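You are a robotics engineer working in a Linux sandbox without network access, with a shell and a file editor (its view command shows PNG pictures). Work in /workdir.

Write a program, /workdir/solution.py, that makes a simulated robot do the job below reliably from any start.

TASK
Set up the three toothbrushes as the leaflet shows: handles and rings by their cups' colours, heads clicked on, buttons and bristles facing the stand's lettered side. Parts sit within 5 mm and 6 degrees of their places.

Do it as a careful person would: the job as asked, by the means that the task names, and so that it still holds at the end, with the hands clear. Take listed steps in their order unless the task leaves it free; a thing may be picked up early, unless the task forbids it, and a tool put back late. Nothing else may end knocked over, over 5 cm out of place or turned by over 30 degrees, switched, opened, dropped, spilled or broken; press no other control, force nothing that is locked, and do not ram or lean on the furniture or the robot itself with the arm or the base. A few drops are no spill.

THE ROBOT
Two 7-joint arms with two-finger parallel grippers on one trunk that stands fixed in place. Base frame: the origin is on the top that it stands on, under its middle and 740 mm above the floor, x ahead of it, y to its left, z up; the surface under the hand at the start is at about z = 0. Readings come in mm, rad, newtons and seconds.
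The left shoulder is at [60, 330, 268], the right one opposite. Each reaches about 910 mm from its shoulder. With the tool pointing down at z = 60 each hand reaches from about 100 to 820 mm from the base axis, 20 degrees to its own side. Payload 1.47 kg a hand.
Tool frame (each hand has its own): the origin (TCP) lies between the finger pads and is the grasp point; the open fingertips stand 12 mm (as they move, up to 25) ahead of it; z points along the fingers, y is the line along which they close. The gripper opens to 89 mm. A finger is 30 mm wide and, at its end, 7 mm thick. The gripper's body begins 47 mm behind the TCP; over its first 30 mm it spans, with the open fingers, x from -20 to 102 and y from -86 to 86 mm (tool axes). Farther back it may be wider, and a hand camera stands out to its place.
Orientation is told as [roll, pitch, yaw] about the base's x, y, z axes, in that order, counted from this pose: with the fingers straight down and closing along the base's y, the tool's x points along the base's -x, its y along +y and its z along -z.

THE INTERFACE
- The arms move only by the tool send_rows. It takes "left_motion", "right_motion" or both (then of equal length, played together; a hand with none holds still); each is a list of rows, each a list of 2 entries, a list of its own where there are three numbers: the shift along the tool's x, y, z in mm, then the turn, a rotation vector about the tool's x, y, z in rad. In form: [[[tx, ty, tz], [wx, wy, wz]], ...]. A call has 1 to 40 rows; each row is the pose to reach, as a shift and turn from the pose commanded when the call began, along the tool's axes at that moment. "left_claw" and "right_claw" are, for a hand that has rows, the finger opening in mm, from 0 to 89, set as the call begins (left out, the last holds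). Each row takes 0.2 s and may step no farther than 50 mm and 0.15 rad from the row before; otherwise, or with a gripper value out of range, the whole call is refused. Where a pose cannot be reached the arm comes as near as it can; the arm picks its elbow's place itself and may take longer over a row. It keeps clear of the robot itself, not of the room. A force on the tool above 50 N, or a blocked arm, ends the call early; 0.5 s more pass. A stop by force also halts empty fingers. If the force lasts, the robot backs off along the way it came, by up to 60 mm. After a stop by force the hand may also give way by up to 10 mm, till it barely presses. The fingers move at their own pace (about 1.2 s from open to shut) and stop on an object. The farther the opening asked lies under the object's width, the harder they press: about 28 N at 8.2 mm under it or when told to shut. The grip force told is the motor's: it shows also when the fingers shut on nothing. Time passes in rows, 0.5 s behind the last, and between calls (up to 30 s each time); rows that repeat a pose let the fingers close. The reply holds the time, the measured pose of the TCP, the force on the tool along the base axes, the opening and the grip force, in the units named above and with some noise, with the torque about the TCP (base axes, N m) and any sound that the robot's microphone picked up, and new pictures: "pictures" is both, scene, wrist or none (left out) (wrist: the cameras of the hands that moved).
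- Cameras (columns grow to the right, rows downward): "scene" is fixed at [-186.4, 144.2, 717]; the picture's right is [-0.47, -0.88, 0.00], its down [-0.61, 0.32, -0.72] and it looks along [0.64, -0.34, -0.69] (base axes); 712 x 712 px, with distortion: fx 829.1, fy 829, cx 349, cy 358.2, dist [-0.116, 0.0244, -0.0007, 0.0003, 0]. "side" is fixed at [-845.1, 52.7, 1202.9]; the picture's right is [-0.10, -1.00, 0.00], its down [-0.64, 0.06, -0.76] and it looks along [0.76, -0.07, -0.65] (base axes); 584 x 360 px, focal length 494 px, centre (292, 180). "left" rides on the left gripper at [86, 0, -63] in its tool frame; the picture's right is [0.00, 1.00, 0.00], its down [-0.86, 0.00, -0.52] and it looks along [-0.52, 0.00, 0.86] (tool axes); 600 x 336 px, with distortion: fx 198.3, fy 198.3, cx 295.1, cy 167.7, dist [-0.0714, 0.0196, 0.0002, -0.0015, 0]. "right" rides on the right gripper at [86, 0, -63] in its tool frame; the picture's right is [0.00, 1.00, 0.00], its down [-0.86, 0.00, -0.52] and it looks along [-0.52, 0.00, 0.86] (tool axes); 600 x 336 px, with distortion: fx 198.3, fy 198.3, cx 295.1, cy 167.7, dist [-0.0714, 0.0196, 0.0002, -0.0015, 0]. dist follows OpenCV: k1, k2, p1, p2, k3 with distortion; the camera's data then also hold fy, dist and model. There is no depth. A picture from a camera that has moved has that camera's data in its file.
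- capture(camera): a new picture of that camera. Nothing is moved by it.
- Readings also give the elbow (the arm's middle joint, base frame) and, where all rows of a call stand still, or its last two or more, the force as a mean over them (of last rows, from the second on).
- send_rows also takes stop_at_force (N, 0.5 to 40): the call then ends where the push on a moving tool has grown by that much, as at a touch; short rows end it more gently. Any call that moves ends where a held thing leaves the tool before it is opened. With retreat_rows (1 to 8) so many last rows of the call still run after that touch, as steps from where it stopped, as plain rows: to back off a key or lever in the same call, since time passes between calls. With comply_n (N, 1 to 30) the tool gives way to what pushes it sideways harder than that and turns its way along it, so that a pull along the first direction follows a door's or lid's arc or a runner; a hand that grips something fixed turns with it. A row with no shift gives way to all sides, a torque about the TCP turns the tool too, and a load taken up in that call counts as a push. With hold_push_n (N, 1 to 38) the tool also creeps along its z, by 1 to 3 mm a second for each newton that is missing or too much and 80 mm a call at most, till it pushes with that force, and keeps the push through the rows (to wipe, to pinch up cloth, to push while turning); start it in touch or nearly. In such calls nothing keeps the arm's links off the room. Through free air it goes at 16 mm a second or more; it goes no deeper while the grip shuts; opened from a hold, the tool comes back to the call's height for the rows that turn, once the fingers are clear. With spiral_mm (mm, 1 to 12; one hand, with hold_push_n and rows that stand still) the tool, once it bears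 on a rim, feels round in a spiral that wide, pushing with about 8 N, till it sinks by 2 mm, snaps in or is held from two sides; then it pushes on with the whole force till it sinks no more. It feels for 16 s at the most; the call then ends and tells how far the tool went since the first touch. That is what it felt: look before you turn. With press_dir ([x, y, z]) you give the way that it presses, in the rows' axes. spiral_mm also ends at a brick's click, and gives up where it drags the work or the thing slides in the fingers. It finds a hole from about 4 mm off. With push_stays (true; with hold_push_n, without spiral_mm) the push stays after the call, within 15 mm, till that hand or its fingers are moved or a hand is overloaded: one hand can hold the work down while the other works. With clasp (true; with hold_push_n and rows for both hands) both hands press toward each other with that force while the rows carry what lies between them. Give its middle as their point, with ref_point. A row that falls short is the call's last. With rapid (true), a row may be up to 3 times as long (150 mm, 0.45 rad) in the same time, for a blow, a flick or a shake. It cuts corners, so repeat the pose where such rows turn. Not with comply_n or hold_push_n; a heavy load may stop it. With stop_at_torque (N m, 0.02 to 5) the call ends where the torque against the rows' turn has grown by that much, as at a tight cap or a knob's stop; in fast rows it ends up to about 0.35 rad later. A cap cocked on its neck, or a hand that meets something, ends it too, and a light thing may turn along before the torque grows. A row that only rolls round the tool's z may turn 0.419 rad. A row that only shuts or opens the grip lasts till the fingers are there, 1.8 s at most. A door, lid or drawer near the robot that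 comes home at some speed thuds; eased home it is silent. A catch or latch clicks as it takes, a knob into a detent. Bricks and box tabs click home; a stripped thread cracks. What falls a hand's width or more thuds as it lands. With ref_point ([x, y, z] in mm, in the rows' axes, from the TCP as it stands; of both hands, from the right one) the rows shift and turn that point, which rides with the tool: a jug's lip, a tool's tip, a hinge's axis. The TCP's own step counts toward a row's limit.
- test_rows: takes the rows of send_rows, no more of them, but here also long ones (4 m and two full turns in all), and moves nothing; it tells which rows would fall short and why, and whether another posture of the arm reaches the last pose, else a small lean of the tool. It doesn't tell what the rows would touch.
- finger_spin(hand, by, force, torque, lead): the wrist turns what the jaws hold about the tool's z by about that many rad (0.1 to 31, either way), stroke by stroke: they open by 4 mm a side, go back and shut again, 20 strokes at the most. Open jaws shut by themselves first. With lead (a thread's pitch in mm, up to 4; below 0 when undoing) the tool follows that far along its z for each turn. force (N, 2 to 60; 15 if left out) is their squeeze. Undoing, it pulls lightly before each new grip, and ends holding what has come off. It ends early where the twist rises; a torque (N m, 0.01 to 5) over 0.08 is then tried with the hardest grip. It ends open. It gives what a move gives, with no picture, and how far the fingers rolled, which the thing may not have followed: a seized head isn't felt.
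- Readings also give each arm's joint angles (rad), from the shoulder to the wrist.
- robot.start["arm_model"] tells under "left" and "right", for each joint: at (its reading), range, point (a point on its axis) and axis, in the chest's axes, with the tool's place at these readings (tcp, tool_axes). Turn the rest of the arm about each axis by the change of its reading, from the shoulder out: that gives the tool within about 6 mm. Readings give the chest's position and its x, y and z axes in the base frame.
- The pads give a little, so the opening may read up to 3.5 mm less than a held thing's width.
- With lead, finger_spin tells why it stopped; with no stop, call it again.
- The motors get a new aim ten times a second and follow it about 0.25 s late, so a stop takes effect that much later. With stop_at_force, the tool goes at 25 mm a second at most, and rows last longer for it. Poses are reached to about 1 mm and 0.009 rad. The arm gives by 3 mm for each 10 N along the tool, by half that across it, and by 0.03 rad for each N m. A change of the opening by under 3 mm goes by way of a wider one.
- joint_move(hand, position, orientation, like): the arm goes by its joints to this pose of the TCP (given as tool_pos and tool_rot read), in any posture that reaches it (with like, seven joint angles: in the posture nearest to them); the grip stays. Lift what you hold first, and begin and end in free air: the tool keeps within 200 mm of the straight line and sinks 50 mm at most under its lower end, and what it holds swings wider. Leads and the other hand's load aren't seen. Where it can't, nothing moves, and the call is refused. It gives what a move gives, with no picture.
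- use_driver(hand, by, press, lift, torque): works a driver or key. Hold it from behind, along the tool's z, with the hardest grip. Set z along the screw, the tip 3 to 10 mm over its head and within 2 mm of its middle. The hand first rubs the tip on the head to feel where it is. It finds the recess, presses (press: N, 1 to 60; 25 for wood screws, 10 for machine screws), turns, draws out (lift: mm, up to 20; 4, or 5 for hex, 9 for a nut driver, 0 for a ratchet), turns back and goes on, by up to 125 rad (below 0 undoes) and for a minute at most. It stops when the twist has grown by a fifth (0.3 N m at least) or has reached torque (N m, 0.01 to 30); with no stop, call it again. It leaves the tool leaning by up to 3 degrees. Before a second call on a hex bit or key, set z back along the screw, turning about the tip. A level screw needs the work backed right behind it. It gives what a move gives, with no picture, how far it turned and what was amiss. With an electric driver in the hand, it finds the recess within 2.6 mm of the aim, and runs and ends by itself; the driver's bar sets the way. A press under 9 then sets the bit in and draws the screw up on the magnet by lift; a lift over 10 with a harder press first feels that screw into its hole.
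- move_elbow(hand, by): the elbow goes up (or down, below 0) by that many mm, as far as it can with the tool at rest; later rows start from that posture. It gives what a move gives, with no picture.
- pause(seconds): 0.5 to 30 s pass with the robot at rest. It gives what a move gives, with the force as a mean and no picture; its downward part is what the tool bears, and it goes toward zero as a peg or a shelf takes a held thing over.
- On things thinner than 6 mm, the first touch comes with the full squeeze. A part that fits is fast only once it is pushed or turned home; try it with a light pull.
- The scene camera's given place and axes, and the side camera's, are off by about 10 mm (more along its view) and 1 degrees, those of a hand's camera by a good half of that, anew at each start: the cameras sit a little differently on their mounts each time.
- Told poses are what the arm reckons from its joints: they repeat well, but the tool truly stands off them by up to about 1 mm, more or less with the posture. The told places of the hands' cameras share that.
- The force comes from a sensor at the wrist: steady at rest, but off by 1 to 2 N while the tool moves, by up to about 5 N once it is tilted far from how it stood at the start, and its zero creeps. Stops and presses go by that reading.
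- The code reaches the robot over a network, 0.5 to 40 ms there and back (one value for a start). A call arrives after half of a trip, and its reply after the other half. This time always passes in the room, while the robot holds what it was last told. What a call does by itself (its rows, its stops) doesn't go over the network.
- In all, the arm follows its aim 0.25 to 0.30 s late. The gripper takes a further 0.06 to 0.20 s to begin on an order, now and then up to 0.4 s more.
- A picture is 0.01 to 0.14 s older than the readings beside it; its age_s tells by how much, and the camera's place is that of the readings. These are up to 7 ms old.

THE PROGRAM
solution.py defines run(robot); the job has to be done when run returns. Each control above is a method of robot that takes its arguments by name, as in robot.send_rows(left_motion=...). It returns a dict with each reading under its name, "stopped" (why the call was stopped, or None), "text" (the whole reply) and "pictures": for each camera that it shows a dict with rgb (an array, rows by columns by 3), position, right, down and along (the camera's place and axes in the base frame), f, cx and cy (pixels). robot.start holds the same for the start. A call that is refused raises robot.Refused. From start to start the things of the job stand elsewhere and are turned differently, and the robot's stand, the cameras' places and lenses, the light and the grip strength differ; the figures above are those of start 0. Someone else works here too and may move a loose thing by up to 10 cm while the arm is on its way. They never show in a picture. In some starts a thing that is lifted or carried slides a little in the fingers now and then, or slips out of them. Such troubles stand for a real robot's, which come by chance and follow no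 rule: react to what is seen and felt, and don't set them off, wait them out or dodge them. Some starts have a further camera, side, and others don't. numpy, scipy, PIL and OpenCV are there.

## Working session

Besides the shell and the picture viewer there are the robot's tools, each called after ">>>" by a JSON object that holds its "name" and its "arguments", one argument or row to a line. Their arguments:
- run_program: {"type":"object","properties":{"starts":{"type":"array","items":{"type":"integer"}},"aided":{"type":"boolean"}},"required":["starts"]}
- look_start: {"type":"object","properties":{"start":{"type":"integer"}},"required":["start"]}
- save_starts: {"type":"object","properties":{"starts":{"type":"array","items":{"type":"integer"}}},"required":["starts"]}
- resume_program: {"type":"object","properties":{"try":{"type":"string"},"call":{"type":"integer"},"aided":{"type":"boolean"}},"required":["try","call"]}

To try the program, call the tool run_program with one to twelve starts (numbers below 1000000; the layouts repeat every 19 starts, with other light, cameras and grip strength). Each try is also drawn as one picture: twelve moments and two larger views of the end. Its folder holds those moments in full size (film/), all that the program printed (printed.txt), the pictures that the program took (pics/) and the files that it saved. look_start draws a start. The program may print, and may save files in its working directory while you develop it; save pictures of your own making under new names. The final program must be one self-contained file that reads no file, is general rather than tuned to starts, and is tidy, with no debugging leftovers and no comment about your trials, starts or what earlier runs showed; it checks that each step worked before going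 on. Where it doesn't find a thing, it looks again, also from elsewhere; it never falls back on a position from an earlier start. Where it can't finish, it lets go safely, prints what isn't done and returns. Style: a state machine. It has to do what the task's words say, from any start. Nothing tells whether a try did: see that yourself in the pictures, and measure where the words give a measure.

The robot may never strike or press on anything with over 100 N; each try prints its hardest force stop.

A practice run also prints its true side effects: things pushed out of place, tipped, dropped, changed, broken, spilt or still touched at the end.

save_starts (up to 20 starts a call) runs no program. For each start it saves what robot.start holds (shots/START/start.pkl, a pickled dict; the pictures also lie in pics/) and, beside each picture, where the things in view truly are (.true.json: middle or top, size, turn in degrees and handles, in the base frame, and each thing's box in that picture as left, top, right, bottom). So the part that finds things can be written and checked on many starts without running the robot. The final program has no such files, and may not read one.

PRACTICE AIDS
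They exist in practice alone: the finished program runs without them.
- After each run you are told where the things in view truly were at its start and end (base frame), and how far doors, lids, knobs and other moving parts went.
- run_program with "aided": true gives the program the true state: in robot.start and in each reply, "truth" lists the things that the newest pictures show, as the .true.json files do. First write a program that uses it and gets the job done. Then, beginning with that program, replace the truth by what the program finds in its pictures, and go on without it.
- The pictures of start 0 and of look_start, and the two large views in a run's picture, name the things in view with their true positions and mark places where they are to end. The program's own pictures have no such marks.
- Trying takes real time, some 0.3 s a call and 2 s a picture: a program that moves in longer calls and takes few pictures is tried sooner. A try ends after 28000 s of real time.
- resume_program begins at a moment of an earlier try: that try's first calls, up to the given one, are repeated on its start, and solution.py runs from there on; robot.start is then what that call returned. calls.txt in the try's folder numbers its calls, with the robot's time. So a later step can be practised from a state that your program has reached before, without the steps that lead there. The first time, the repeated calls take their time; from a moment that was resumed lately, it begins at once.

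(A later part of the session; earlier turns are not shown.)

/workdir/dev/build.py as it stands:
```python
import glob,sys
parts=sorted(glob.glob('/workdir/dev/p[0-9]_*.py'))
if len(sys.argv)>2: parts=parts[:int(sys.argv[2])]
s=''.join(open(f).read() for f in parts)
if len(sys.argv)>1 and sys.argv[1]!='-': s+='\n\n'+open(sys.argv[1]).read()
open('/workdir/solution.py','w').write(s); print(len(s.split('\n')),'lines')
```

```bash
cd /workdir && cat dev/p6_bench.py
```

```text
# ----------------------------------------------------------------------------
# What is known about the bench
# ----------------------------------------------------------------------------

CELL = 6.0
FLOOR = lattice(np.arange(-300, 1200, CELL), np.arange(-1080, 1080, CELL), (0,)).reshape(250, 360, 3)
SHELF_DEPTH, SHELF_FOOT = 190.0, 510.0
BARE_RACK, FULL_RACK = 24.0, 190.0
# How far a pose may be off in x, y, z and about them: on a known support, anywhere, and in the fingers.
FLAT_ON_BENCH = (8, 8, 0.01, 1e-4, 1e-4, 0.03)
STANDING = (10, 10, 0.3, 0.012, 0.012, 0.2)
RESTING = (8, 0.7, 8, 0.04, 0.15, 1e-4)
PROPPED = (12, 12, 12, 0.2, 0.2, 1e-4)
IN_CUP = (0.7, 0.7, 0.3, 0.02, 0.02, 0.1)
ON_SHAFT = (1, 1, 2, 0.01, 0.01, 0.1)
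GRIPPED = (1, 1, 0.7, 0.02, 0.02)
SLID = (1, 1, 3, 0.08, 0.08)
AGREES, FOUND, IN_PLACE = 0.6, 0.55, 0.45


def floor_map(views, paint):
    """For each cell of FLOOR: 1 if a view shows this paint there, -1 if they show others, 0 if unseen."""
    result = np.zeros(FLOOR.shape[:2], np.float32)
    for view in views:
        pixels = view.project(FLOOR)
        shown = (sample(view.open_area(), pixels) > 0.9) & (unit(FLOOR - view.camera.p)[..., 2] < -0.4)
        result[shown & (result == 0)] = -1
        result[shown & (sample(view.paint(paint), pixels) > 0.5)] = 1
    return result


def patches(mask, width, least):
    """The cells of each connected patch that is so many cells wide and of at least this area."""
    count, labels = cv2.connectedComponents(cv2.morphologyEx(np.uint8(mask), cv2.MORPH_OPEN, np.ones((width, width))))
    cells = [FLOOR[labels == label] for label in range(1, count)]
    return [patch for patch in cells if len(patch) * CELL ** 2 >= least]


def measure(part, guess, views, spread, faced, pivot=0.0, reaches=NEAR_EDGES):
    """The part's pose fitted to the views, and how well they agree."""
    x = fit(lambda x, view: part.outline(guess.nudged(x, pivot), view.camera.p, faced), views, spread, reaches)
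    pose = guess.nudged(x, pivot)
    return pose, np.mean([agreement(view, part.outline(pose, view.camera.p, faced)) for view in views])


def measure_loose(part, guess, views):
    """As measure, for a part that stands, or else lies either way round, on the bench or propped on something."""
    if guess.tilt < rad(40):
        return measure(part, guess, views, STANDING, False)
    fits, pivot = [], part.height / 2
    for way in (guess, part.reversed(guess)):
        fits += [(measure(part, part.resting(way), views, RESTING, False, pivot), 0.12),
                 (measure(part, way, views, PROPPED, False, pivot, (14, 9, *NEAR_EDGES)), 0.0)]
    return max(fits, key=lambda found: found[0][1] + found[1] + part.alike(found[0][0], views))[0]


class Bench:
    def __init__(self, columns, fixtures):
        self.columns, self.fixtures = columns, fixtures
        self.stand, self.leaflet, self.top = Stand(), None, None
        self.walls, self.racks = [], []
        self.handles = {colour: Handle(colour) for colour in COLOURS}
        self.rings = {colour: Ring(colour) for colour in COLOURS}
        self.heads = {colour: Head(colour) for colour in COLOURS}
        self.parts = [*self.handles.values(), *self.rings.values(), *self.heads.values()]

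    def furniture(self):
        return self.walls + self.fixtures + ([self.leaflet.solid()] if self.leaflet else [])

    def solids(self, but=()):
        solids = [Block([UP], [-4])] + self.furniture() + self.racks
        if self.stand.pose and self.stand not in but:
            solids += self.stand.solids()
        return solids + [part for part in self.parts if part.pose and part not in but]

    def open_places(self, eye, known=()):
        """A test for places that can hold a part and aren't hidden from the eye by the leaflet or known things."""
        screens = [self.leaflet.solid(), *known] if self.leaflet else known

        def allowed(places):
            free = self.top.distance(places) < -10
            for solid in self.columns + self.fixtures:
                free &= solid.distance(places) > 8
            sight = (eye - places) / np.maximum(eye[2] - places[:, 2:], 1)
            for screen, rise in itertools.product(screens, (0, 10, 20, *range(30, 270, 12))):
                free[free] = screen.distance(places[free] + rise * sight[free]) > 2
            return free

        return allowed

    def free_spots(self, part):
        """Places on the bench with room all round, near to both arms."""
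        spots = lattice(np.arange(150, 650, 25), np.arange(-450, 451, 25), (4,))
        room = np.min([-self.top.distance(spots)]
                      + [solid.distance(spots) for solid in self.solids([part])[1:] + self.columns], 0)
        scores = np.minimum(room, 120) - norm(spots - (330, 0, 0)) / 8
        return spots[best_apart(scores + 100, spots, 0, 90, 4)] * FLAT

    def map_room(self, views, rack_height):
        """Finds the bench's top, the walls round it, and the racks and the leaflet on it."""
        top = floor_map(views, "bench")
        cells = np.concatenate(patches(top > 0, 13, 20000) + [np.zeros((1, 3))])
        yaw = min(rad(np.arange(-80, 80, 0.5)), key=lambda yaw: np.ptp(cells @ level(yaw)))
        frame = upright((0, 0, 0), yaw)
        low, high = frame.local(cells).min(0), frame.local(cells).max(0)
        self.top = block(frame, low - 1e3 * UP, high + 1e3 * UP)
        # A wall with a shelf on brackets runs behind the bench, and there may be a wall past either end.
        back, left, _ = frame.R.T
        shoulders = [column.a @ left for column in self.columns]
        self.walls = [Block([-back], [10 - high[0]]),
                      Block([-back, -unit(back + UP)], [SHELF_DEPTH - high[0], -(high[0] + SHELF_FOOT) / 2 ** 0.5]),
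                      Block([-left], [-max(high[1] + 40, max(shoulders) + 250)]),
                      Block([left], [min(low[1] - 40, min(shoulders) - 250)])]
        wood = cv2.morphologyEx(np.uint8((floor_map(views, "wood") > 0) & (top <= 0)), cv2.MORPH_CLOSE, np.ones((3, 3)))
        self.racks = []
        for patch in patches(wood, 3, 3500):
            middle, size, degrees = cv2.minAreaRect(np.float32(patch[:, :2]))
            if self.top.distance(np.array([*middle, 0])) < -60:
                half = np.array(size) / 2
                self.racks.append(block(upright((*middle, 0), rad(degrees)), (*-half, 0), (*half, rack_height)))
        self.find_leaflet(top, views, yaw - np.pi / 2)

    def find_leaflet(self, top, views, square):
        """The leaflet's foot is a straight edge of its width, with bench before it and at both ends."""
        offsets = lattice(np.arange(-45, 46), np.arange(-45, 46), (0,)).reshape(91, 91, 3) * CELL
        inside = self.top.distance(FLOOR) < -100
        best = 0.45, None
        for yaw in square + rad(np.arange(-45, 46, 3)):
            x, y, _ = np.moveaxis(upright((0, 0, 0), yaw).local(offsets), -1, 0)
            under = (np.abs(x) < Leaflet.HALF - 10) & (y > 3) & (y < 60)
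            before = (np.abs(x) < Leaflet.HALF) & (y < -3) & (y > -30)
            beside = (np.abs(np.abs(x) - Leaflet.HALF - 25) < 18) & (y > -10) & (y < 40)
            pattern = 0.3 * before / before.sum() + 0.3 * beside / beside.sum() - 0.4 * under / under.sum()
            scores = inside * cv2.filter2D(top, -1, np.float32(pattern), borderType=cv2.BORDER_CONSTANT)
            if scores.max() > best[0]:
                best = scores.max(), upright(FLOOR.reshape(-1, 3)[np.argmax(scores)], yaw)
        if best[1]:
            self.leaflet = Leaflet(best[1])
            x = fit(lambda x, _: self.leaflet.outline(best[1].nudged(x)), views, FLAT_ON_BENCH)
            self.leaflet.pose = best[1].nudged(x)

    def find_stand(self, views):
        score, pose, order = max((self.stand.search(view, self.open_places(view.camera.p)) for view in views),
                                 key=lambda found: found[0], default=(0, None, None))
        if score > 0.4:
            self.stand.order = order
            self.move_stand(pose)
        return score > 0.4

    def move_stand(self, pose):
        for part in self.parts:
            if part.at_seat and part.pose:
                part.pose = pose @ self.stand.pose.inverse() @ part.pose
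        self.stand.pose = pose

    def track_stand(self, view):
        """Measures the stand anew, searching for it if it has been moved."""
        filled, before = [colour for colour in COLOURS if self.handles[colour].at_seat], self.stand.pose
        for _ in range(2):
            guess, eye = self.stand.pose, view.camera.p
            pose = guess.nudged(fit(lambda x, _: self.stand.outline(guess.nudged(x), eye, filled), [view], FLAT_ON_BENCH))
            if agreement(view, self.stand.outline(pose, eye, filled)) > AGREES:
                self.move_stand(upright(pose.p * FLAT, pose.yaw))
                return True
            if not self.find_stand([view]):
                break
        self.move_stand(before)
        return False

    def calibrate(self, arm, views, stand_known):
        """Finds how the hand camera truly sits from views of the stand's rims from several sides."""
        arm.mount = Pose()
        seen = [(view, *self.stand.search(view, self.open_places(view.camera.p))[:2]) for view in views]
        seen = [(view, pose) for view, score, pose in seen if score > 0.65]
        if len(seen) < (2 if stand_known else 3):
            return False
        views = [view for view, _ in seen]
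        # A first guess at the stand's place and the camera's shift, from where each view puts the stand.
        terms = [np.hstack([np.eye(2), -view.camera.R[:2]]) for view in views] + [np.eye(2, 5) * 10 * stand_known]
        places = [pose.p[:2] for _, pose in seen] + [self.stand.pose.p[:2] * 10 * stand_known]
        rough = np.linalg.lstsq(np.vstack(terms), np.concatenate(places), rcond=0.01 if stand_known else 0.05)[0]
        yaw, play = bearing(sum(pose.R[:, 0] for _, pose in seen)), 0.3 if stand_known else 10

        def stand_pose(x):
            arm.mount = Pose(rough[2:]).nudged(x)
            return upright((*rough[:2] + x[6:8], 0), yaw + x[8])

        x = fit(lambda x, view: self.stand.outline(stand_pose(x), view.camera.p), views,
                (8, 8, 8, 0.01, 0.01, 0.01, play, play, 0.05), (8, 6, 4, 3, 2))
        pose = stand_pose(x)
        arm.calibrated = all(agreement(view, self.stand.outline(pose, view.camera.p)) > 0.75 for view in views)
        if arm.calibrated:
            self.move_stand(pose)
        return arm.calibrated

    def support(self, part, p):
        """The height at which the part's foot rests at this place."""
        low = p * FLAT + 4 * UP
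        if self.stand.pose and self.stand.solids()[0].distance(low) < 0:
            return Handle.SEAT
        return part.RACKED if any(rack.distance(low) < 0 for rack in self.racks) else 0.0

    def candidates(self, part, view, lying):
        """Poses of the part that the picture suggests, but for those that something known explains."""
        others = [other for other in self.parts if other.pose and other is not part]
        allowed = self.open_places(view.camera.p, others + self.stand.solids()[part.paint != "white":])
        if lying:
            poses = part.guesses(view, allowed, None)
        else:
            poses = [pose for foot in {0.0, Handle.SEAT, part.RACKED} for pose in part.guesses(view, allowed, foot)
                     if abs(self.support(part, pose.p) - foot) < 1]
        return [pose for pose in poses if all(norm(part.middle(pose) - p) > 15 for p in part.decoys)]

    def find(self, part, views, postures=(False, True)):
        """Sets the part's pose to the standing or lying candidate that the views together bear out best."""
        found = []
        for lying in postures:
            poses = [pose for view in views for pose in self.candidates(part, view, lying)]
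            if not poses:
                continue
            p, R = stacked(poses)
            scores = np.array([part.likeness(view, p, R[..., 2]) for view in views])
            support = np.nansum(np.clip(scores, 0, 1) ** 2, 0) / (np.isfinite(scores).sum(0) + 0.5)
            for k in best_apart(support, p + R[..., 2] * part.height / 2, 0.15, 20, 3):
                guess = poses[k] if lying else upright(p[k], bearing(self.top.normals[0]) - np.pi / 2)
                clearest = [views[j] for j in np.argsort(-scores[:, k])[:3] if scores[j, k] > 0.3]
                pose, agrees = measure_loose(part, guess, clearest)
                if agrees > FOUND and self.vacant(part, pose):
                    found.append((agrees + part.alike(pose, views) - 0.1 * lying, pose))
        if found:
            part.pose, part.faced, part.views = max(found, key=lambda option: option[0])[1], False, []
        return bool(found)

    def vacant(self, part, pose):
        """Whether no other part is known to be there."""
        return all(other.distance(part.middle(pose)) > 0 for other in self.parts if other.pose and other is not part)

    def confirm(self, part, view):
        """Measures a loose part in a near view; false if the view doesn't show it where it was."""
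        views = part.views[-2:] * int(part.lying) + [view]
        pose, _ = measure_loose(part, part.pose, views)
        agrees = agreement(view, part.outline(pose, view.camera.p, False))
        if agrees < (AGREES if part.alike(pose, [view]) > 0.35 else 0.85) or not self.vacant(part, pose):
            return False
        part.faced &= norm(pose.p - part.pose.p) < 8
        part.pose, part.views = pose, views
        if not part.lying:
            self.face(part, view, STANDING)
        return True

    @staticmethod
    def face(part, view, spread):
        """Measures which way an upright part faces, if its front shows."""
        guess = part.turned_to_mark(part.pose, view) if part.MARK is not None else None
        if guess:
            pose, _ = measure(part, guess, [view], spread, True)
            if agreement(view, part.front(pose, view.camera.p)) > AGREES:
                part.pose, part.faced = pose, True

    def seat(self, part):
        """The pose that the part has in the finished toothbrush."""
        cup = self.stand.cup(part.colour)
        if isinstance(part, Handle):
            return cup.shifted(Handle.SEAT * UP)
        return upright(self.handles[part.colour].pose((0, 0, part.SEAT - Handle.SEAT)), cup.yaw)

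    def askew(self, part):
        return wrap(part.pose.yaw - self.stand.pose.yaw)

    def track_seat(self, part, view):
        """Measures the stand, and the handle that a ring or a head goes on."""
        if not self.track_stand(view):
            return False
        handle = self.handles[part.colour]
        if part is not handle:
            pose, agrees = measure(handle, handle.pose, [view], IN_CUP, True)
            if agrees < IN_PLACE:
                return False
            handle.pose = pose
        return True

    def check_seat(self, part, view):
        """Whether the part sits in its place. Its pose is measured if it is at or near there, else forgotten."""
        handle, seat = self.handles[part.colour], self.seat(part)
        if part is not handle:
            self.track_seat(part, view)
        if isinstance(part, Ring):
            # The handle's crown is its bare shoulder, or the ring on that, or the ring perched on the neck.
            crown = np.argmax([agreement(view, Ring.top(part.paint, seat.shifted(z * UP), view.camera.p))
                               for z in (-8, 0, 8)])
            part.pose, handle.ringed = (None, seat, seat.shifted(8 * UP))[crown], crown == 1
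            return handle.ringed
        spread = IN_CUP if part is handle else ON_SHAFT
        part.pose, agrees = measure(part, seat, [view], spread, False)
        if agrees < IN_PLACE:
            part.pose = None
            return False
        part.faced = False
        self.face(part, view, spread)
        return part is handle or part.clicked
```

```bash
cd /workdir && cat dev/p4_arm.py dev/p3_body.py
```

```text
# ----------------------------------------------------------------------------
# Moving an arm
# ----------------------------------------------------------------------------

CEILING = 345.0       # the TCP stays under this height
ROOM = 12.0           # clearance kept on the way
CARRIED = 75.0        # a carried part stays so high over the bench
ELBOW_STRAY = 75.0    # the elbow is raised again where it has swung farther than this
ROW_TURN, LEG_ROWS, CALL_ROWS = 0.135, 8, 36


class Trouble(Exception):
    """A step didn't go as planned."""


class Bump(Trouble):
    """The arm ran into something."""


def heading_of(pose):
    return bearing(pose.R[:, 1]) - np.pi / 2


def rotation_vector(R):
    return Rotation.from_matrix(R).as_rotvec()


def stretch(a, b, step, spin=None, bulge=0.0):
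    """Poses from a (left out) to b, turning by spin about the vertical and bowed sideways by bulge."""
    headings = heading_of(a), heading_of(b)
    spin = wrap(headings[1] - headings[0]) if spin is None else spin
    leans = [rotation_vector(aim(h).T @ pose.R) for h, pose in zip(headings, (a, b))]
    side = bulge * unit(np.cross(UP, b.p - a.p))
    count = max(np.hypot(norm(b.p - a.p), np.pi * bulge) / step, (abs(spin) + norm(leans[1] - leans[0])) / ROW_TURN)
    return [Pose(a.p + s * (b.p - a.p) + np.sin(np.pi * s) * side,
                 aim(headings[0] + s * spin) @ turn(*leans[0] + s * (leans[1] - leans[0])))
            for s in np.linspace(0, 1, int(count) + 2)[1:]]


def apart(a, b):
    """The distance between two poses, and the angle between them."""
    return norm(a.p - b.p), norm(rotation_vector(a.R.T @ b.R))


def stacked(poses):
    return np.array([pose.p for pose in poses]), np.array([pose.R for pose in poses])


class Arm:
    """One arm with its hand and hand camera."""

    def __init__(self, robot, name):
        self.robot, self.name = robot, name
        model = robot.start["arm_model"][name]
        self.shoulder = np.add(robot.start["chest position"], model["point"][0])
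        self.roll_sign = np.sign(np.dot(model["axis"][6], model["tool_axes"][2]))
        self.mount, self.calibrated, self.balance = Pose(), False, np.ones(3)
        self.load = self.grip = None
        self.bumps = []
        self.read(robot.start)
        self.command = self.pose

    def read(self, reply):
        def value(key):
            return np.array(reply[f"{self.name}_{key}"], float)

        self.pose = Pose(value("tool_pos"), Rotation.from_euler("xyz", value("tool_rot")).as_matrix() @ TOOL_DOWN)
        self.gap, self.elbow = float(value("finger_gap")), value("elbow")
        self.roll = value("joint angles")[6] * self.roll_sign

    @property
    def holding(self):
        return self.load is not None and self.gap > 3

    def call(self, control, **arguments):
        try:
            reply = getattr(self.robot, control)(**arguments)
        except self.robot.Refused as refusal:
            raise Trouble(f"{control} was refused: {refusal}") from refusal
        self.read(reply)
        return reply

    def rows(self, poses):
        rows, last = [], np.zeros(3)
        for pose in poses:
            short = rotation_vector(self.command.R.T @ pose.R)
            last = min((short, short - 2 * np.pi * unit(short)), key=lambda vector: norm(vector - last))
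            rows.append([self.command.local(pose.p).tolist(), last.tolist()])
        return {f"{self.name}_motion": rows}

    def send(self, poses, gap=None, pressing=False, **options):
        """One call; raises Trouble where it ends early, but for a touch that was asked for."""
        if gap is not None:
            options[f"{self.name}_claw"] = float(gap)
        reply = self.call("send_rows", **self.rows(poses), **options)
        stopped, goal = reply["stopped"], poses[-1]
        miss = np.concatenate([goal.local(self.pose.p), rotation_vector(goal.R.T @ self.pose.R)])
        short = not pressing and (norm(miss[:3]) > 6 or norm(miss[3:]) > 0.06)
        self.command = self.pose if stopped or short else goal.nudged(miss * (0.0 if pressing else 0.25))
        if stopped and "as was asked" not in stopped:
            raise (Bump if "blocked" in stopped or "limit" in stopped else Trouble)(stopped)
        if self.load and not self.holding:
            raise Trouble("it slipped out of the fingers")
        if short and not stopped:
            raise Trouble(f"the {self.name} hand fell short of its aim")
        return reply

    def follow(self, poses, gap=None, in_free_air=False):
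        """Moves along the poses; where it bumps, it notes the place and backs off the way it came."""
        way = [self.command] + poses
        try:
            for k in range(0, len(poses), LEG_ROWS):
                self.send(poses[k:k + LEG_ROWS], gap)
                if in_free_air and norm(self.elbow - posture(self.shoulder, self.pose.p, self.pose.R)[0]) > ELBOW_STRAY:
                    self.call("move_elbow", hand=self.name, by=200)
        except Bump:
            here = np.argmin([np.dot(apart(pose, self.pose), (1, 300)) for pose in way])
            self.bumps.append(way[min(here + 1, len(poses))].p)
            for pose in way[max(here - 3, 0):here][::-1]:
                self.send(stretch(self.command, pose, 15.0))
            raise

    def glide(self, goal, step=25.0, gap=None):
        self.follow(stretch(self.command, goal, step) + [goal], gap)

    def touch(self, goal, force, step=5.0):
        """Goes slowly toward goal; true if the force grew by so much before it got there."""
        step = max(step, norm(goal.p - self.command.p) / CALL_ROWS)
        return bool(self.send(stretch(self.command, goal, step), stop_at_force=force)["stopped"])

    def press(self, goal, force):
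        return self.send(stretch(self.command, goal, 1.5), pressing=True, stop_at_force=force)

    def set_gap(self, gap):
        self.send([self.command] * (3 + int(abs(gap - self.gap) / 14)), gap, pressing=True)

    def take(self, part):
        """Notes that the fingers have closed on the part."""
        self.load, self.grip = part, part.settled(self.pose.inverse() @ part.pose)
        part.pose, part.views, part.decoys, part.held = None, [], [], True

    def lose(self):
        """Notes that the hand no longer holds its part."""
        part, self.load = self.load, None
        part.held = False
        return part

    def release(self, pose):
        part = self.lose()
        part.pose = pose
        self.glide(Pose((*self.command.p[:2], self.pose.p[2]), self.command.R))
        self.set_gap(part.OPENING)

    def look(self):
        return View(self.send([self.command], pictures="wrist")["pictures"][self.name], self)

    def reaches(self, poses):
        """Whether the robot says that it can follow these poses."""
        every = max(3, -(-len(poses) // 40))
        return "every row is in reach" in self.robot.test_rows(**self.rows(poses[::-every][::-1]))["text"]

    def easy_pose(self, p, roll):
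        """The tool pointing down at p, with the last joint at this angle."""
        return Pose(p, aim(bearing(p - self.shoulder) + np.pi - roll))

    def strain(self, poses):
        """For each pose: 0 where the arm is at ease, 1 or more where it hardly gets there."""
        _, wrist, bend, roll = posture(self.shoulder, *stacked(poses))
        span = wrist - self.shoulder
        return np.max([(250 - norm(span)) / 65, (norm(span) - 560) / 75, (170 - norm(span[:, :2])) / 70,
                       (0.4 - bend) / 0.4, (np.abs(roll) - 2.3) / 0.95, np.zeros_like(roll)], 0)

    def solids(self, pose):
        """The room that this arm takes up with its tool at pose."""
        elbow, wrist, _, _ = posture(self.shoulder, pose.p, pose.R)
        return [self.column(), Rod(self.shoulder, elbow, 75), Rod(elbow, wrist, 65),
                Rod(pose((0, 0, -250)), pose((0, 0, -50)), 75), Rod(pose((0, 0, -80)), pose((80, 0, -80)), 40)]

    def column(self):
        return Rod(self.shoulder * FLAT, self.shoulder, 65)

    def clearance(self, poses, solids, gap, carried=None):
        """For each pose: how far the hand, the carried points and the links stay from the solids."""
        p, R = stacked(poses)
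        own = hand_points(gap) if carried is None else np.concatenate([hand_points(gap), carried])
        points = own @ R.transpose(0, 2, 1) + p[:, None]
        elbow, wrist, _, _ = posture(self.shoulder, p, R)
        links = elbow[:, None] + np.linspace(0, 1, 6)[:, None] * (wrist - elbow)[:, None]
        return np.min([self.column().distance(points).min(1)]
                      + [np.minimum(solid.distance(points).min(1), solid.distance(links).min(1) - LINK_RADIUS)
                         for solid in solids], 0)

    def spins(self, goal):
        """The turns about the vertical that lead to goal without passing the last joint's stop."""
        short = wrap(heading_of(goal) - heading_of(self.command))
        rolls = posture(self.shoulder, *stacked([self.command] + stretch(self.command, goal, 60.0)))[3]
        end = self.roll + np.sum(wrap(np.diff(rolls))) + wrap(rolls[0] - self.roll)
        around_spin = short + 2 * np.pi * np.sign(end)
        return [short] if abs(end) < np.pi else [short, around_spin] if abs(end) < np.pi + 0.06 else [around_spin]

    def route(self, goal, solids, gap, then=()):
        """The lowest clear way up and across to above goal, from where goal and the poses in then are in reach."""
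        start = self.command
        carried = self.grip(self.load.hull()) if self.load else None
        gap = max(gap, self.gap)
        ends = self.clearance([start, goal], solids, gap, carried)
        strain = max(1.0, self.strain([start, goal]).max() + 0.05)
        lowest, step, tests = max(start.p[2], goal.p[2]), 30.0 if self.load else 45.0, 0
        if self.load and norm((goal.p - start.p) * FLAT) > 40:
            lowest = max(lowest, *(pose.p[2] - pose(carried)[:, 2].min() + CARRIED for pose in (start, goal)))
        heights = np.append(np.arange(lowest, CEILING - 15, 35), max(CEILING, lowest))
        bulges = (0, 70, -70, 150, -150) if norm((goal.p - start.p)[:2]) > 60 else (0,)
        ways = sorted(itertools.product(heights, bulges), key=lambda way: way[0] + 0.6 * abs(way[1]))
        for spin, (height, bulge) in itertools.product(self.spins(goal), ways):
            over = [Pose((*pose.p[:2], height), pose.R) for pose in (start, goal)]
            across = stretch(start, over[0], step) + stretch(*over, step, spin, bulge)
            poses = across + stretch(over[1], goal, step)
            p = stacked(poses)[0]
            room = np.minimum(ROOM, np.minimum(ends[0] + norm(p - start.p) / 10, ends[1] + norm(p - goal.p) / 10) - 2)
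            if self.strain(poses).max() > strain or np.any(self.clearance(poses, solids, gap, carried) < room):
                continue
            if any(norm(p[1:] - bump).min(initial=np.inf) < 30 for bump in self.bumps):
                continue
            if self.reaches(poses + list(then)):
                return across
            tests += 1
            if tests >= 3:
                break
        return None


# ----------------------------------------------------------------------------
# The robot's own shape, and things to keep clear of
# ----------------------------------------------------------------------------

UPPER_ARM, FOREARM, FOREARM_BEND = 297.7, 351.2, rad(12.75)
WRIST_OFFSET, WRIST_TO_TCP, LINK_RADIUS = 76.0, 247.0, 75.0
# Gripper body, camera with its bracket, and wrist, as corners of boxes in the tool frame.
HAND_BOXES = [((-22, -50, -77), (22, 50, -47)), ((-40, -60, -150), (40, 60, -70)),
              ((40, -10, -135), (80, 10, -80)), ((70, -22, -100), (104, 22, -50)),
              ((-46, -46, -285), (46, 46, -150))]


def fingertip(gap):
    """How far the fingertips stand ahead of the TCP; they swing on links of 55 mm."""
    return np.sqrt(55 ** 2 - (gap / 2 - 9) ** 2) - 29.9


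def finger_boxes(gap):
    """Pads, finger backs, knuckles and links of both fingers, in the tool frame."""
    tip, half = fingertip(gap), gap / 2
    boxes = [((-15, half, tip - 40), (15, half + 7, tip)),
             ((-15, half + 4, tip - 50), (15, half + 16, tip - 16)),
             ((-18, half + 4, tip - 66), (18, half + 32, tip - 44)),
             ((-12, half + 4, -85), (12, half + 41, tip - 66))]
    return boxes + [((low[0], -high[1], low[2]), (high[0], -low[1], high[2])) for low, high in boxes]


def box_points(low, high, spacing):
    return lattice(*[np.linspace(a, b, int((b - a) / spacing) + 2) for a, b in zip(low, high)])


def hand_points(gap):
    return np.concatenate([box_points(*box, 16) for box in finger_boxes(gap)]
                          + [box_points(*box, 28) for box in HAND_BOXES])


def posture(shoulder, p, R):
    """The elbow, wrist, wrist bend and last joint's angle of the arm for tool poses, with the elbow up."""
    axis = R[..., 2]
    hub = p - WRIST_TO_TCP * axis
    side = outward = level(bearing(hub - shoulder))
    for _ in range(5):
        wrist = hub - WRIST_OFFSET * side
        span = norm(wrist - shoulder)[..., None]
        along = (wrist - shoulder) / span
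        across = unit(np.cross(UP, along))
        run = (UPPER_ARM ** 2 - FOREARM ** 2 + span ** 2) / (2 * span)
        elbow = shoulder + run * along + np.sqrt(np.maximum(UPPER_ARM ** 2 - run ** 2, 0)) * np.cross(along, across)
        forearm = unit(wrist - elbow)
        forearm = forearm * np.cos(FOREARM_BEND) + np.cross(across, forearm) * np.sin(FOREARM_BEND)
        side = forearm - axis * np.sum(forearm * axis, -1, keepdims=True)
        bend = norm(side) * np.sign(np.sum(side * outward, -1))
        side = unit(side) * np.sign(bend)[..., None]
    roll = -np.arctan2(np.sum(side * R[..., 1], -1), np.sum(side * R[..., 0], -1))
    return elbow, wrist, bend, roll


class Block:
    """A convex solid, given by the outward normals of its faces and their distances from the origin."""

    def __init__(self, normals, offsets):
        self.normals, self.offsets = np.array(normals, float), np.array(offsets, float)

    def distance(self, points):
        return np.maximum.reduce([points @ normal - offset for normal, offset in zip(self.normals, self.offsets)])


def block(pose, low, high):
    normals = np.concatenate([pose.R.T, -pose.R.T])
    return Block(normals, np.concatenate([high, np.negative(low)]) + normals @ pose.p)


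class Rod:
    def __init__(self, a, b, radius):
        self.a, self.along, self.radius = np.array(a, float), np.subtract(b, a), radius

    def distance(self, points):
        share = np.clip((points - self.a) @ self.along / max(self.along @ self.along, 1e-9), 0, 1)
        return norm(points - self.a - share[..., None] * self.along) - self.radius
```

```bash
cd /workdir && cat dev/sum.sh; cat dev/shim.py 2>/dev/null || ls dev; cat dev/mk.sh; cat dev/off.py
```

```text
#!/bin/bash
# troubles, grasps and low agreements of runs
for d in "$@"; do echo "== $d"; grep -v '^\.\.\.\.' $d/printed.txt | grep -E '^[a-z]+( \(.*\))?:|^Not done|^The three|^pictures|a=0\.[0-5]|push False|mount|! .*(stopped|reach|thud)|Error|Traceback' | cut -c1-170 | uniq; done
# ---- development instrumentation (never in the final file) ----
import pickle, time, copy
np.set_printoptions(precision=1,suppress=True,linewidth=200)
LOG=[]; ELB=[]; G={'truth':None,'t0':time.time(),'n':0,'sim':0}
_send=Arm.send
def send(self,poses,gap=None,pressing=False,**o):
    rb=self.robot
    if not hasattr(rb,'_sr'):
        rb._sr=rb.send_rows
        def sr(**k):
            r=rb._sr(**k); G['sim']=r['time']; G['rep']=r
            if r.get('truth') and r.get('pictures'): G['truth']=r['truth']
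            for n in ('left','right'):
                if n+'_motion' in k: ELB.append((n,r[n+'_tool_pos'],r[n+'_tool_rot'],r[n+'_elbow'],r[n+'_joint angles'],r['time']))
            x=[l[:120] for l in r['text'].split('\n') if l.startswith('heard') or 'out of reach' in l or ('stopped' in l and 'as was asked' not in l)]
            if x: print('      !',r['time'],*x)
            return r
        rb.send_rows=sr
    return _send(self,poses,gap,pressing,**o)
Arm.send=send
_look=Arm.look
def look(self):
    v=_look(self); J=G['job']; b=J.bench; G['n']+=1; v.k=len(LOG)
    LOG.append(dict(arm=self.name,tool=(v.tool.p,v.tool.R),gap=v.gap,mount=(self.mount.p,self.mount.R),cal=self.calibrated,truth=G['truth'],time=G['sim'],
        part=J.part.name if J.part else None,state=G.get('state'),grip=(self.grip.p,self.grip.R) if self.load else None,
        parts={p.name:(p.pose.p,p.pose.R) for p in b.parts if p.pose},stand=(b.stand.pose.p,b.stand.pose.R,b.stand.order) if b.stand.pose else None))
    return v
Arm.look=look
def terr(part,pose):
    if not G['truth'] or pose is None: return ''
    kind=type(part).__name__.lower()
    c=pose((0,-1.45 if kind=='head' else 0,part.height/2))
    T=[t for t in G['truth'] if kind in t['name'] and (kind=='head' or part.colour in t['name'])]
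    if not T: return '(not in truth)'
    t=min(T,key=lambda t:norm(c-t['centre']))
    return f"err {c-t['centre']}"+(f" yaw {np.degrees(wrap(pose.yaw-rad(t['yaw']))):.1f}" if kind!='ring' else '')+f" tilt {np.degrees(pose.tilt):.1f}/{t['tilt']}"
_measure=measure
def measure(part,guess,views,spread,faced,*r):
    p,a=_measure(part,guess,views,spread,faced,*r)
    nm=[k for k,v in globals().items() if type(v) is tuple and k.isupper() and v[:5]==spread[:5]][0]
    if not G.get('quiet') and nm not in('SLID','RESTING','PROPPED'): print(f"    #{views[-1].k} {part.name[:16]} {nm}{'+' if faced else ''} a={a:.2f} d={p.p-guess.p} {terr(part,p)}")
    return p,a
_ml=measure_loose
def measure_loose(part,guess,views):
    p,a=_ml(part,guess,views)
    if not G.get('quiet') and guess.tilt>rad(40): print(f"    #{views[-1].k} {part.name[:16]} LYING x{len(views)} a={a:.2f} at {part.middle(p)} {terr(part,p)}")
    return p,a
_find=Bench.find
def find(self,part,views,*r):
    G['quiet']=True; ok=_find(self,part,views,*r); G['quiet']=False
    if G.get('state')!='calibrate': print('    find',[v.k for v in views],ok and f"{part.middle(part.pose)} {terr(part,part.pose)}")
    return ok
Bench.find=find
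def wrapstate(n):
    f=getattr(Job,n)
    def g(self):
        G['state']=n; print(f"[{G['sim']:.0f}s/{time.time()-G['t0']:.0f}] {n} {self.part.name if self.part and n!='choose' else ''}") if n!='choose' else None
        r=f(self)
        if n=='calibrate':
            for a in self.arms: print('    mount',a.name,a.mount.p,np.degrees(rotation_vector(a.mount.R)).round(2))
            s=self.bench.stand; print('    stand',s.pose((0,-6,0)),np.degrees(s.pose.yaw).round(1),s.order)
            print('    parts',*[(p.pose.p.round().astype(int).tolist() if p.pose else None) for p in self.bench.parts])
        return r
    setattr(Job,n,g)
for _s in State:
    if _s is not State.END: wrapstate(_s.name.lower())
_ho=Job.hover_over
def ho(self,part):
    r=_ho(self,part); print('    hover',self.arm.name,np.degrees(r[:2]),r[2],'roll',round(self.arm.roll,2),'unreachable',G.pop('un',0)); return r
Job.hover_over=ho
_cg=Job.check_grip
def cg(self,view):
    g=self.arm.grip; _cg(self,view); n=self.arm.grip
    print('    grip',n.p-g.p,np.degrees(rotation_vector(g.R.T@n.R)),terr(self.part,view.tool@n))
Job.check_grip=cg
_cs=Bench.check_seat
def cs(self,part,view):
    r=_cs(self,part,view); h=self.handles[part.colour]
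    print('    seated',r,view.arm.name,'askew',[round(float(np.degrees(self.askew(p))),1) for p in (h,part) if p.pose and p.MARK is not None],part.faced); return r
Bench.check_seat=cs
_ph=Job.push_home
def ph(self,goal):
    r=_ph(self,goal); print('    push',r,self.arm.pose.p-goal.p,'gap',self.arm.gap); return r
Job.push_home=ph
_re=Arm.reaches
def re_(self,poses):
    r=_re(self,poses)
    if not r: G['un']=G.get('un',0)+1
    return r
Arm.reaches=re_
def run(robot):
    J=G['job']=Job(robot)
    try: J.run()
    finally:
        pickle.dump(LOG,open('log.pkl','wb')); pickle.dump(ELB,open('elb.pkl','wb')); print('.'*1600); print('pictures',G['n'],'troubles',J.troubles,'done',sum(p.done for p in J.bench.parts))
MOST_TROUBLES=9
# forced drops for practising the recovery
DROPS={}
_follow=Arm.follow
def follow(self,poses,gap=None,in_free_air=False):
    J=G['job']
    if self.load and in_free_air and not J.setting_down and DROPS.get(self.load.name,0)>0 and norm((poses[-1].p-self.command.p)[:2])>100:
        DROPS[self.load.name]-=1
        rng=np.random.default_rng(int(abs(poses[-1].p[0]*1000))); k=int(len(poses)*rng.uniform(.35,.9))
        if k: _follow(self,poses[:k],gap,True)
        print('    FORCED DROP',self.load.name,self.pose.p)
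        load,self.load=self.load,None
        _send(self,poses[k:k+3],45.0,True); _send(self,[self.command]*6,0.0,True); self.load=load
        raise Trouble('dropped on purpose')
    return _follow(self,poses,gap,in_free_air)
Arm.follow=follow
#!/bin/bash
# build with shim and extra python lines
cd /workdir; python3 dev/build.py dev/shim.py; for l in "$@"; do echo "$l" >> solution.py; done; python3 -m py_compile solution.py
import sys, json, glob, pickle, os
from PIL import Image
_here=os.path.dirname(__file__)
for _f in sorted(glob.glob(_here+'/p[0-9]_*.py')): exec(open(_f).read(),globals())
if 'finger_boxes' not in globals(): exec(open(_here+'/tmp_fing.py').read(),globals())
NOM=Pose([86,0,-63.2],np.column_stack([[0,1,0],[-.8559,0,-.5171],[-.5171,0,.8559]]))
class FakeArm:
    def __init__(s,name='x'): s.mount=Pose(); s.calibrated=False; s.balance=np.ones(3); s.name=name
def rawview(path,arm,gap):
    c=json.load(open(path+'.json')); c['rgb']=cv2.imread(path+'.png')[:,:,::-1].copy()
    arm.pose=Pose(c['position'],np.column_stack([c[k] for k in ('right','down','along')]))@NOM.inverse(); arm.gap=gap
    v=View(c,arm); v.path=path; return v
def draw(view,edges,scale=4,pad=12,box=None,reach=2):
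    px=view.project(np.concatenate([e.points for e in edges])) if edges else np.zeros((0,2))
    if box is None:
        ok=(px>0).all(1)&(px<np.array([600,336])).all(1); q=px[ok] if ok.any() else np.array([[300,168.]])
        lo=np.maximum(q.min(0)-pad,0).astype(int); hi=np.minimum(q.max(0)+pad,np.array([600,336])).astype(int)
    else: lo=np.array(box[:2]); hi=np.array(box[2:])
    im=cv2.resize(np.clip(view.rgb[lo[1]:hi[1],lo[0]:hi[0]],0,255).astype(np.uint8),None,fx=scale,fy=scale,interpolation=cv2.INTER_CUBIC)
    if edges:
        t,n,w=find_edges(view,edges,reach)
        for p,q,ww in zip(px,t,w):
            good=ww>0 and norm(p-q)<.9
            cv2.circle(im,tuple(np.round(((p-lo+.5)*scale-.5)*4).astype(int)),5,(0,255,0) if good else ((0,0,255) if np.isnan(ww) else (255,0,0)),-1,cv2.LINE_AA,2)
    return im
def sheet(ims,out='/tmp/a.png',W=1900):
    x=y=h=0; pos=[]
    for im in ims:
        if x+im.shape[1]>W and x>0: x=0; y+=h+2; h=0
        pos.append((x,y)); x+=im.shape[1]+2; h=max(h,im.shape[0])
    M=Image.new('RGB',(min(W,max(p[0]+i.shape[1] for p,i in zip(pos,ims))),y+h))
    for im,p in zip(ims,pos): M.paste(Image.fromarray(im),p)
    M.save(out)
np.set_printoptions(precision=2,suppress=True,linewidth=170)

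def survey_views(d):
    arms={n:FakeArm(n) for n in ('left','right')}
    P=[f[:-4] for f in sorted(glob.glob(d+'/pics/*.png')) if '000_' not in f]
    return [rawview(p,arms[p.split('_')[-1]],88.8) for p in P]
def truth(i):
    T={}
    for f in glob.glob(f'/workdir/shots/{i%19}/pics/*.true.json'):
        for t in json.load(open(f))['things']: T[(t['name'],tuple(t['centre']))]=t
    return list(T.values())

class FakeRobot:
    class Refused(Exception): pass
    def __init__(s,i): s.start=pickle.load(open(f'/workdir/shots/{i%19}/start.pkl','rb'))
    def test_rows(s,**k): return {'text':'every row is in reach'}
def load_run(d):
    """Job + views of a shim run."""
    i=int(d.rstrip('/').split('start')[-1]); J=Job(FakeRobot(i)); L=pickle.load(open(d+'/log.pkl','rb'))
    P=[f[:-4] for f in sorted(glob.glob(d+'/pics/*.png'),key=lambda f:int(os.path.basename(f).split('_')[0])) if not os.path.basename(f).startswith('000_')]
    arms={a.name:a for a in J.arms}; V=[]
    for p,l in zip(P,L):
        a=arms[l['arm']]; c=json.load(open(p+'.json')); c['rgb']=cv2.imread(p+'.png')[:,:,::-1].copy()
        a.pose=a.command=Pose(*l['tool']); a.gap=l['gap']; a.mount=Pose(*l['mount']); a.calibrated=l['cal']
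        v=View(c,a); v.log=l; v.path=p; v.k=len(V); V.append(v)
    return J,V
def restore(J,v):
    l=v.log; b=J.bench
    if l['stand']: b.stand.pose=Pose(*l['stand'][:2]); b.stand.order=l['stand'][2]
    for p in b.parts: p.pose=Pose(*l['parts'][p.name]) if p.name in l['parts'] else None
def part_named(J,n): return [p for p in J.bench.parts if p.name==n][0]
def setview(v): v.arm.mount=Pose(*v.log['mount']); v.arm.calibrated=v.log['cal']; return v
def table(i):
    T={t['name']:np.array(t['centre'],float)*(1,1,0) for t in truth(i)}
    return upright(T['pink toothbrush handle'],bearing(T['teal toothbrush handle']-T['yellow toothbrush handle'])-np.pi/2)
def startview(i,k):
    c=pickle.load(open(f'/workdir/shots/{i}/start.pkl','rb'))['pictures'][k]; a=FakeArm(); a.pose=Pose(); a.gap=0; return View(c,a)
def scatter(x,y,c,title,W=620,H=400):
    im=np.full((H,W,3),255,np.uint8); x0,x1,y0,y1=x.min(),x.max(),y.min(),y.max()
    X=lambda v:int(45+(v-x0)/(x1-x0+1e-9)*(W-60)); Y=lambda v:int(H-25-(v-y0)/(y1-y0+1e-9)*(H-50))
    for v in np.linspace(x0,x1,7): cv2.line(im,(X(v),20),(X(v),H-25),(225,225,225)); cv2.putText(im,f"{v:.3g}",(X(v)-15,H-8),0,.4,(0,0,0))
    for v in np.linspace(y0,y1,7): cv2.line(im,(45,Y(v)),(W-15,Y(v)),(225,225,225)); cv2.putText(im,f"{v:.3g}",(2,Y(v)+4),0,.4,(0,0,0))
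    for a,b,k in zip(x,y,c): cv2.circle(im,(X(a),Y(b)),2,(220,0,0) if k else (0,0,220),-1)
    cv2.putText(im,title,(200,14),0,.5,(0,0,0)); return im
```

```bash
cd /workdir && grep -v '^\.\.\.\.' runs/022_start7/printed.txt | cut -c1-220 | tail -70
```

```text
    #54 head for the yel STANDING+ a=0.89 d=[-0.  0. -0.] err [ 1.5 -0.4 -0.5] yaw -6.3 tilt 0.0/0
[625s/904] pick head for the yellow handle
    hover right [  0. -24.] 57.0 roll 2.69 unreachable 2
    #55 head for the yel STANDING a=0.64 d=[-0.6  1.2  0. ] err [ 0.8  0.8 -0.5] yaw -6.3 tilt 0.2/0
    #55 head for the yel STANDING+ a=0.82 d=[ 0.1 -0.1  0. ] err [ 1.   0.8 -0.5] yaw 0.5 tilt 0.3/0
[662s/943] place head for the yellow handle
    #56 head for the yel GRIPPED+ a=0.90 d=[ 1.5  0.9 -0.3] err [ 0.3 -0.4 -0.1] yaw 0.7 tilt 0.1/0
    grip [ 1.4 -0.5  0.9] [-0.   0.1  0. ] err [ 0.3 -0.4 -0.1] yaw 0.7 tilt 0.1/0
    #56 yellow handle IN_CUP+ a=0.58 d=[-0.  0. -0.] err [ 0.7 -0.2 -0. ] yaw 3.1 tilt 0.3/0
      ! 678.9 heard: snap
    push True [1.7 1.4 0.3] gap 11.3
[683s/985] inspect head for the yellow handle
    #57 yellow handle IN_CUP+ a=0.76 d=[-0.   0.1  0. ] err [ 1.5 -0.5 -0. ] yaw 2.8 tilt 0.6/0
    #57 head for the yel ON_SHAFT a=0.78 d=[-0.4  0.6  0.8] err [0.2 0.  0.3] yaw 0.9 tilt 0.1/0
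    #57 head for the yel ON_SHAFT+ a=0.90 d=[0.1 0.1 0.2] err [0.4 0.2 0.4] yaw -0.0 tilt 0.2/0
    seated True right askew [-1.1, -0.9] True
[686s/990] locate head for the pink handle
    #58 head for the pin STANDING a=0.97 d=[ 0.2  0.2 -0. ] err [ 0.9 -1.  -0.5] yaw 19.5 tilt 0.1/0
    #58 head for the pin STANDING+ a=0.96 d=[-0.   0.1  0. ] err [ 0.8 -0.6 -0.5] yaw -0.6 tilt 0.3/0
[695s/999] pick head for the pink handle
    hover right [ 0. 24.] 57.0 roll 2.33 unreachable 0
    #59 head for the pin STANDING a=1.00 d=[-0.7  0.1 -0. ] err [ 0.1 -0.5 -0.5] yaw -0.6 tilt 0.3/0
    #59 head for the pin STANDING+ a=1.00 d=[0. 0. 0.] err [ 0.2 -0.5 -0.5] yaw -0.8 tilt 0.4/0
[707s/1014] place head for the pink handle
    #60 head for the pin GRIPPED+ a=0.90 d=[ 1.6  0.9 -0.1] err [-0.1 -0.2 -0.6] yaw -1.0 tilt 1.2/0
    grip [ 1.6 -0.5 -0.6] [-1.   0.5  0. ] err [-0.1 -0.2 -0.6] yaw -1.0 tilt 1.2/0
    #60 pink handle IN_CUP+ a=0.93 d=[-0.   0.1  0. ] err [ 1.8 -0.5  0.1] yaw -1.1 tilt 0.3/0
      ! 726.0 heard: snap
    push True [2.9 0.7 0.2] gap 11.3
[730s/1063] inspect head for the pink handle
    #61 pink handle IN_CUP+ a=0.74 d=[-0.1 -0.   0. ] err [ 1.4 -0.2  0.1] yaw -1.3 tilt 0.1/0
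    #61 head for the pin ON_SHAFT a=0.89 d=[-0.1 -0.3  1. ] err [ 0.2 -0.5  0.6] yaw -1.2 tilt 0.1/0
    #61 head for the pin ON_SHAFT+ a=0.95 d=[ 0.1 -0.   0.2] err [ 0.3 -0.5  0.8] yaw -0.9 tilt 0.0/0
    seated True right askew [-1.1, 0.3] True
[733s/1067] locate head for the teal handle
    #62 head for the tea STANDING a=0.92 d=[-0.7  1.3  0. ] err [ 0.1 -0.3 -0.5] yaw -15.5 tilt 0.1/0
    #62 head for the tea STANDING+ a=0.96 d=[0. 0. 0.] err [ 0.4 -0.5 -0.5] yaw -0.6 tilt 0.0/0
[742s/1077] pick head for the teal handle
    hover right [0. 0.] 57.0 roll 1.95 unreachable 0
    #63 head for the tea STANDING a=0.83 d=[-0.1 -0.2  0. ] err [ 0.4 -0.7 -0.5] yaw -0.6 tilt 0.1/0
    #63 head for the tea STANDING+ a=0.92 d=[0. 0. 0.] err [ 0.5 -0.5 -0.5] yaw -0.1 tilt 0.3/0
[753s/1089] place head for the teal handle
    #64 head for the tea GRIPPED+ a=1.00 d=[ 1.2  0.8 -0.4] err [ 0.3 -0.1 -0. ] yaw -0.3 tilt 0.5/0
    grip [ 1.3 -0.5  0.4] [-0.2  0.1  0. ] err [ 0.3 -0.1 -0. ] yaw -0.3 tilt 0.5/0
    #64 teal handle IN_CUP+ a=0.92 d=[0.  0.1 0. ] err [ 0.1 -0.9 -0.1] yaw 0.6 tilt 0.6/0
      ! 772.8 heard: snap
    push True [2.2 1.7 0.1] gap 11.3
[777s/1137] inspect head for the teal handle
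    #65 teal handle IN_CUP+ a=0.66 d=[ 0.1 -0.  -0. ] err [ 0.9 -0.8 -0.1] yaw 0.4 tilt 1.0/0
    #65 head for the tea ON_SHAFT a=0.86 d=[0.2 0.1 0.5] err [-0.1  0.  -0. ] yaw -0.2 tilt 0.1/0
    #65 head for the tea ON_SHAFT+ a=0.92 d=[0.2 0.1 0.3] err [-0.   0.2  0.3] yaw -0.8 tilt 0.3/0
    seated True right askew [-0.3, -0.5] True
[780s/1141] inspect head for the teal handle
    #66 teal handle IN_CUP+ a=0.68 d=[ 0.  0. -0.] err [ 0.9 -0.6 -0.1] yaw 0.6 tilt 1.0/0
    #66 head for the tea ON_SHAFT a=0.86 d=[-0.5 -0.1  1.8] err [0.5 0.3 1.2] yaw -0.2 tilt 0.1/0
    #66 head for the tea ON_SHAFT+ a=0.94 d=[0.1 0.  0.2] err [0.6 0.4 1.4] yaw 0.0 tilt 0.2/0
    seated True right askew [-0.2, 0.2] True
[782s/1145] inspect head for the pink handle
    #67 pink handle IN_CUP+ a=0.73 d=[-0.1 -0.   0. ] err [ 1.3 -0.2  0.1] yaw -1.1 tilt 0.1/0
    #67 head for the pin ON_SHAFT a=0.89 d=[-0.2  0.2  1.1] err [ 0.2 -0.5  0.7] yaw -1.3 tilt 0.1/0
    #67 head for the pin ON_SHAFT+ a=0.92 d=[0.1 0.  0.3] err [ 0.3 -0.4  1. ] yaw -1.3 tilt 0.2/0
    seated True right askew [-0.8, -0.0] True
[786s/1149] inspect head for the yellow handle
    #68 yellow handle IN_CUP+ a=0.76 d=[-0.  0.  0.] err [ 1.4 -0.3 -0. ] yaw 1.8 tilt 0.6/0
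    #68 head for the yel ON_SHAFT a=0.83 d=[-0.3 -0.3  1. ] err [0.1 0.3 0.5] yaw 0.8 tilt 0.1/0
    #68 head for the yel ON_SHAFT+ a=0.94 d=[ 0.  -0.   0.2] err [0.2 0.4 0.7] yaw -0.8 tilt 0.3/0
    seated True right askew [-2.0, -1.6] True
[788s/1154] finish head for the yellow handle
The three toothbrushes are set up.
pictures 69 troubles 4 done 9
```

```bash
cd /workdir && grep -v '^\.\.\.\.' runs/022_start7/printed.txt | cut -c1-200 | grep -n -A42 'FORCED DROP head' | cut -c1-190; grep -n -i -E '^(17[0-9]|[0-9]+) ' runs/022_start7/calls.txt | awk '{print}' | grep -E ' 5[6-9][0-9]\.' | cut -c1-200 | head -30
```

```text
120:    FORCED DROP head for the yellow handle [ 530.9 -220.2  246. ]
121-      ! 498.1 heard: thud
122-place (head for the yellow handle): dropped on purpose
123-[501s/731] recover head for the yellow handle
124-[508s/736] search head for the yellow handle
125-    find [46, 47, 48] [ 528.5 -155.4    8.4] err [ 2.5 -1.4 -0.1] yaw 16.3 tilt 90.7/92
126-[527s/762] locate head for the yellow handle
127-    #49 head for the yel LYING x1 a=1.00 at [ 529.4 -154.9    8.2] err [ 3.4 -0.9 -0.3] yaw 14.5 tilt 90.3/92
128-    #50 head for the yel LYING x2 a=1.00 at [ 528.7 -154.7    7.5] err [ 2.7 -0.8 -1. ] yaw 15.5 tilt 90.9/92
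129-[548s/784] pick head for the yellow handle
130-    hover right [  0. -30.] 66.0 roll 2.75 unreachable 0
131-    #51 head for the yel LYING x3 a=1.00 at [ 528.8 -154.8    7.5] err [ 2.8 -0.8 -0.9] yaw 15.5 tilt 90.8/92
132-[570s/809] place head for the yellow handle
133-    #52 head for the yel GRIPPED a=0.17 d=[ 0.7 -3.   0. ] err [ 0.4 -4.9  1.5] yaw -88.1 tilt 1.3/2
134-    grip [0. 0. 0.] [0. 0. 0.] err [-0.1 -2.8  1.5] yaw -88.1 tilt 0.7/2
135-      ! 590.1 stopped in row 10 (right hand): the arm was blocked (hand on something outside); the commanded pose is now the measured 
136-place (head for the yellow handle): stopped in row 10 (right hand): the arm was blocked (hand on something outside); the commanded pose is now the measured one
137-[590s/846] recover head for the yellow handle
138-[590s/853] place head for the yellow handle
139-    #53 head for the yel GRIPPED a=0.06 d=[ 0.2 -0.6 -0. ] err [-0.4 -4.   1.5] yaw -88.0 tilt 0.1/1
140-    grip [0. 0. 0.] [0. 0. 0.] err [-0.5 -3.5  1.5] yaw -88.0 tilt 0.1/1
141-    push True [ 0.4 -0.2  1.6] gap 14.5
142-[606s/884] locate head for the yellow handle
143-    #54 head for the yel STANDING a=0.86 d=[ 1.5  4.1 -0. ] err [ 0.   0.8 -0.5] yaw -88.0 tilt 0.0/0
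144-    #54 head for the yel STANDING+ a=0.89 d=[-0.  0. -0.] err [ 1.5 -0.4 -0.5] yaw -6.3 tilt 0.0/0
145-[625s/904] pick head for the yellow handle
146-    hover right [  0. -24.] 57.0 roll 2.69 unreachable 2
147-    #55 head for the yel STANDING a=0.64 d=[-0.6  1.2  0. ] err [ 0.8  0.8 -0.5] yaw -6.3 tilt 0.2/0
148-    #55 head for the yel STANDING+ a=0.82 d=[ 0.1 -0.1  0. ] err [ 1.   0.8 -0.5] yaw 0.5 tilt 0.3/0
149-[662s/943] place head for the yellow handle
150-    #56 head for the yel GRIPPED+ a=0.90 d=[ 1.5  0.9 -0.3] err [ 0.3 -0.4 -0.1] yaw 0.7 tilt 0.1/0
151-    grip [ 1.4 -0.5  0.9] [-0.   0.1  0. ] err [ 0.3 -0.4 -0.1] yaw 0.7 tilt 0.1/0
152-    #56 yellow handle IN_CUP+ a=0.58 d=[-0.  0. -0.] err [ 0.7 -0.2 -0. ] yaw 3.1 tilt 0.3/0
153-      ! 678.9 heard: snap
154-    push True [1.7 1.4 0.3] gap 11.3
155-[683s/985] inspect head for the yellow handle
156-    #57 yellow handle IN_CUP+ a=0.76 d=[-0.   0.1  0. ] err [ 1.5 -0.5 -0. ] yaw 2.8 tilt 0.6/0
157-    #57 head for the yel ON_SHAFT a=0.78 d=[-0.4  0.6  0.8] err [0.2 0.  0.3] yaw 0.9 tilt 0.1/0
158-    #57 head for the yel ON_SHAFT+ a=0.90 d=[0.1 0.1 0.2] err [0.4 0.2 0.4] yaw -0.0 tilt 0.2/0
159-    seated True right askew [-1.1, -0.9] True
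160-[686s/990] locate head for the pink handle
161-    #58 head for the pin STANDING a=0.97 d=[ 0.2  0.2 -0. ] err [ 0.9 -1.  -0.5] yaw 19.5 tilt 0.1/0
162-    #58 head for the pin STANDING+ a=0.96 d=[-0.   0.1  0. ] err [ 0.8 -0.6 -0.5] yaw -0.6 tilt 0.3/0
372:372 560.0 s send_rows
373:373 561.5 s test_rows
374:374 562.7 s send_rows
375:375 565.9 s send_rows
376:376 568.1 s send_rows
377:377 569.7 s send_rows
378:378 570.0 s test_rows
379:379 572.1 s send_rows
380:380 574.3 s send_rows
381:381 576.5 s send_rows
382:382 578.7 s send_rows
383:383 579.7 s send_rows
384:384 584.5 s send_rows
385:385 585.2 s send_rows
386:386 586.0 s test_rows
387:387 587.0 s send_rows
388:388 587.7 s send_rows
389:389 590.1 s send_rows
390:390 593.6 s pause
391:391 593.7 s test_rows
392:392 594.7 s send_rows
393:393 595.5 s send_rows
394:394 596.3 s send_rows
395:395 597.0 s test_rows
396:396 598.0 s send_rows
397:397 598.8 s send_rows
```

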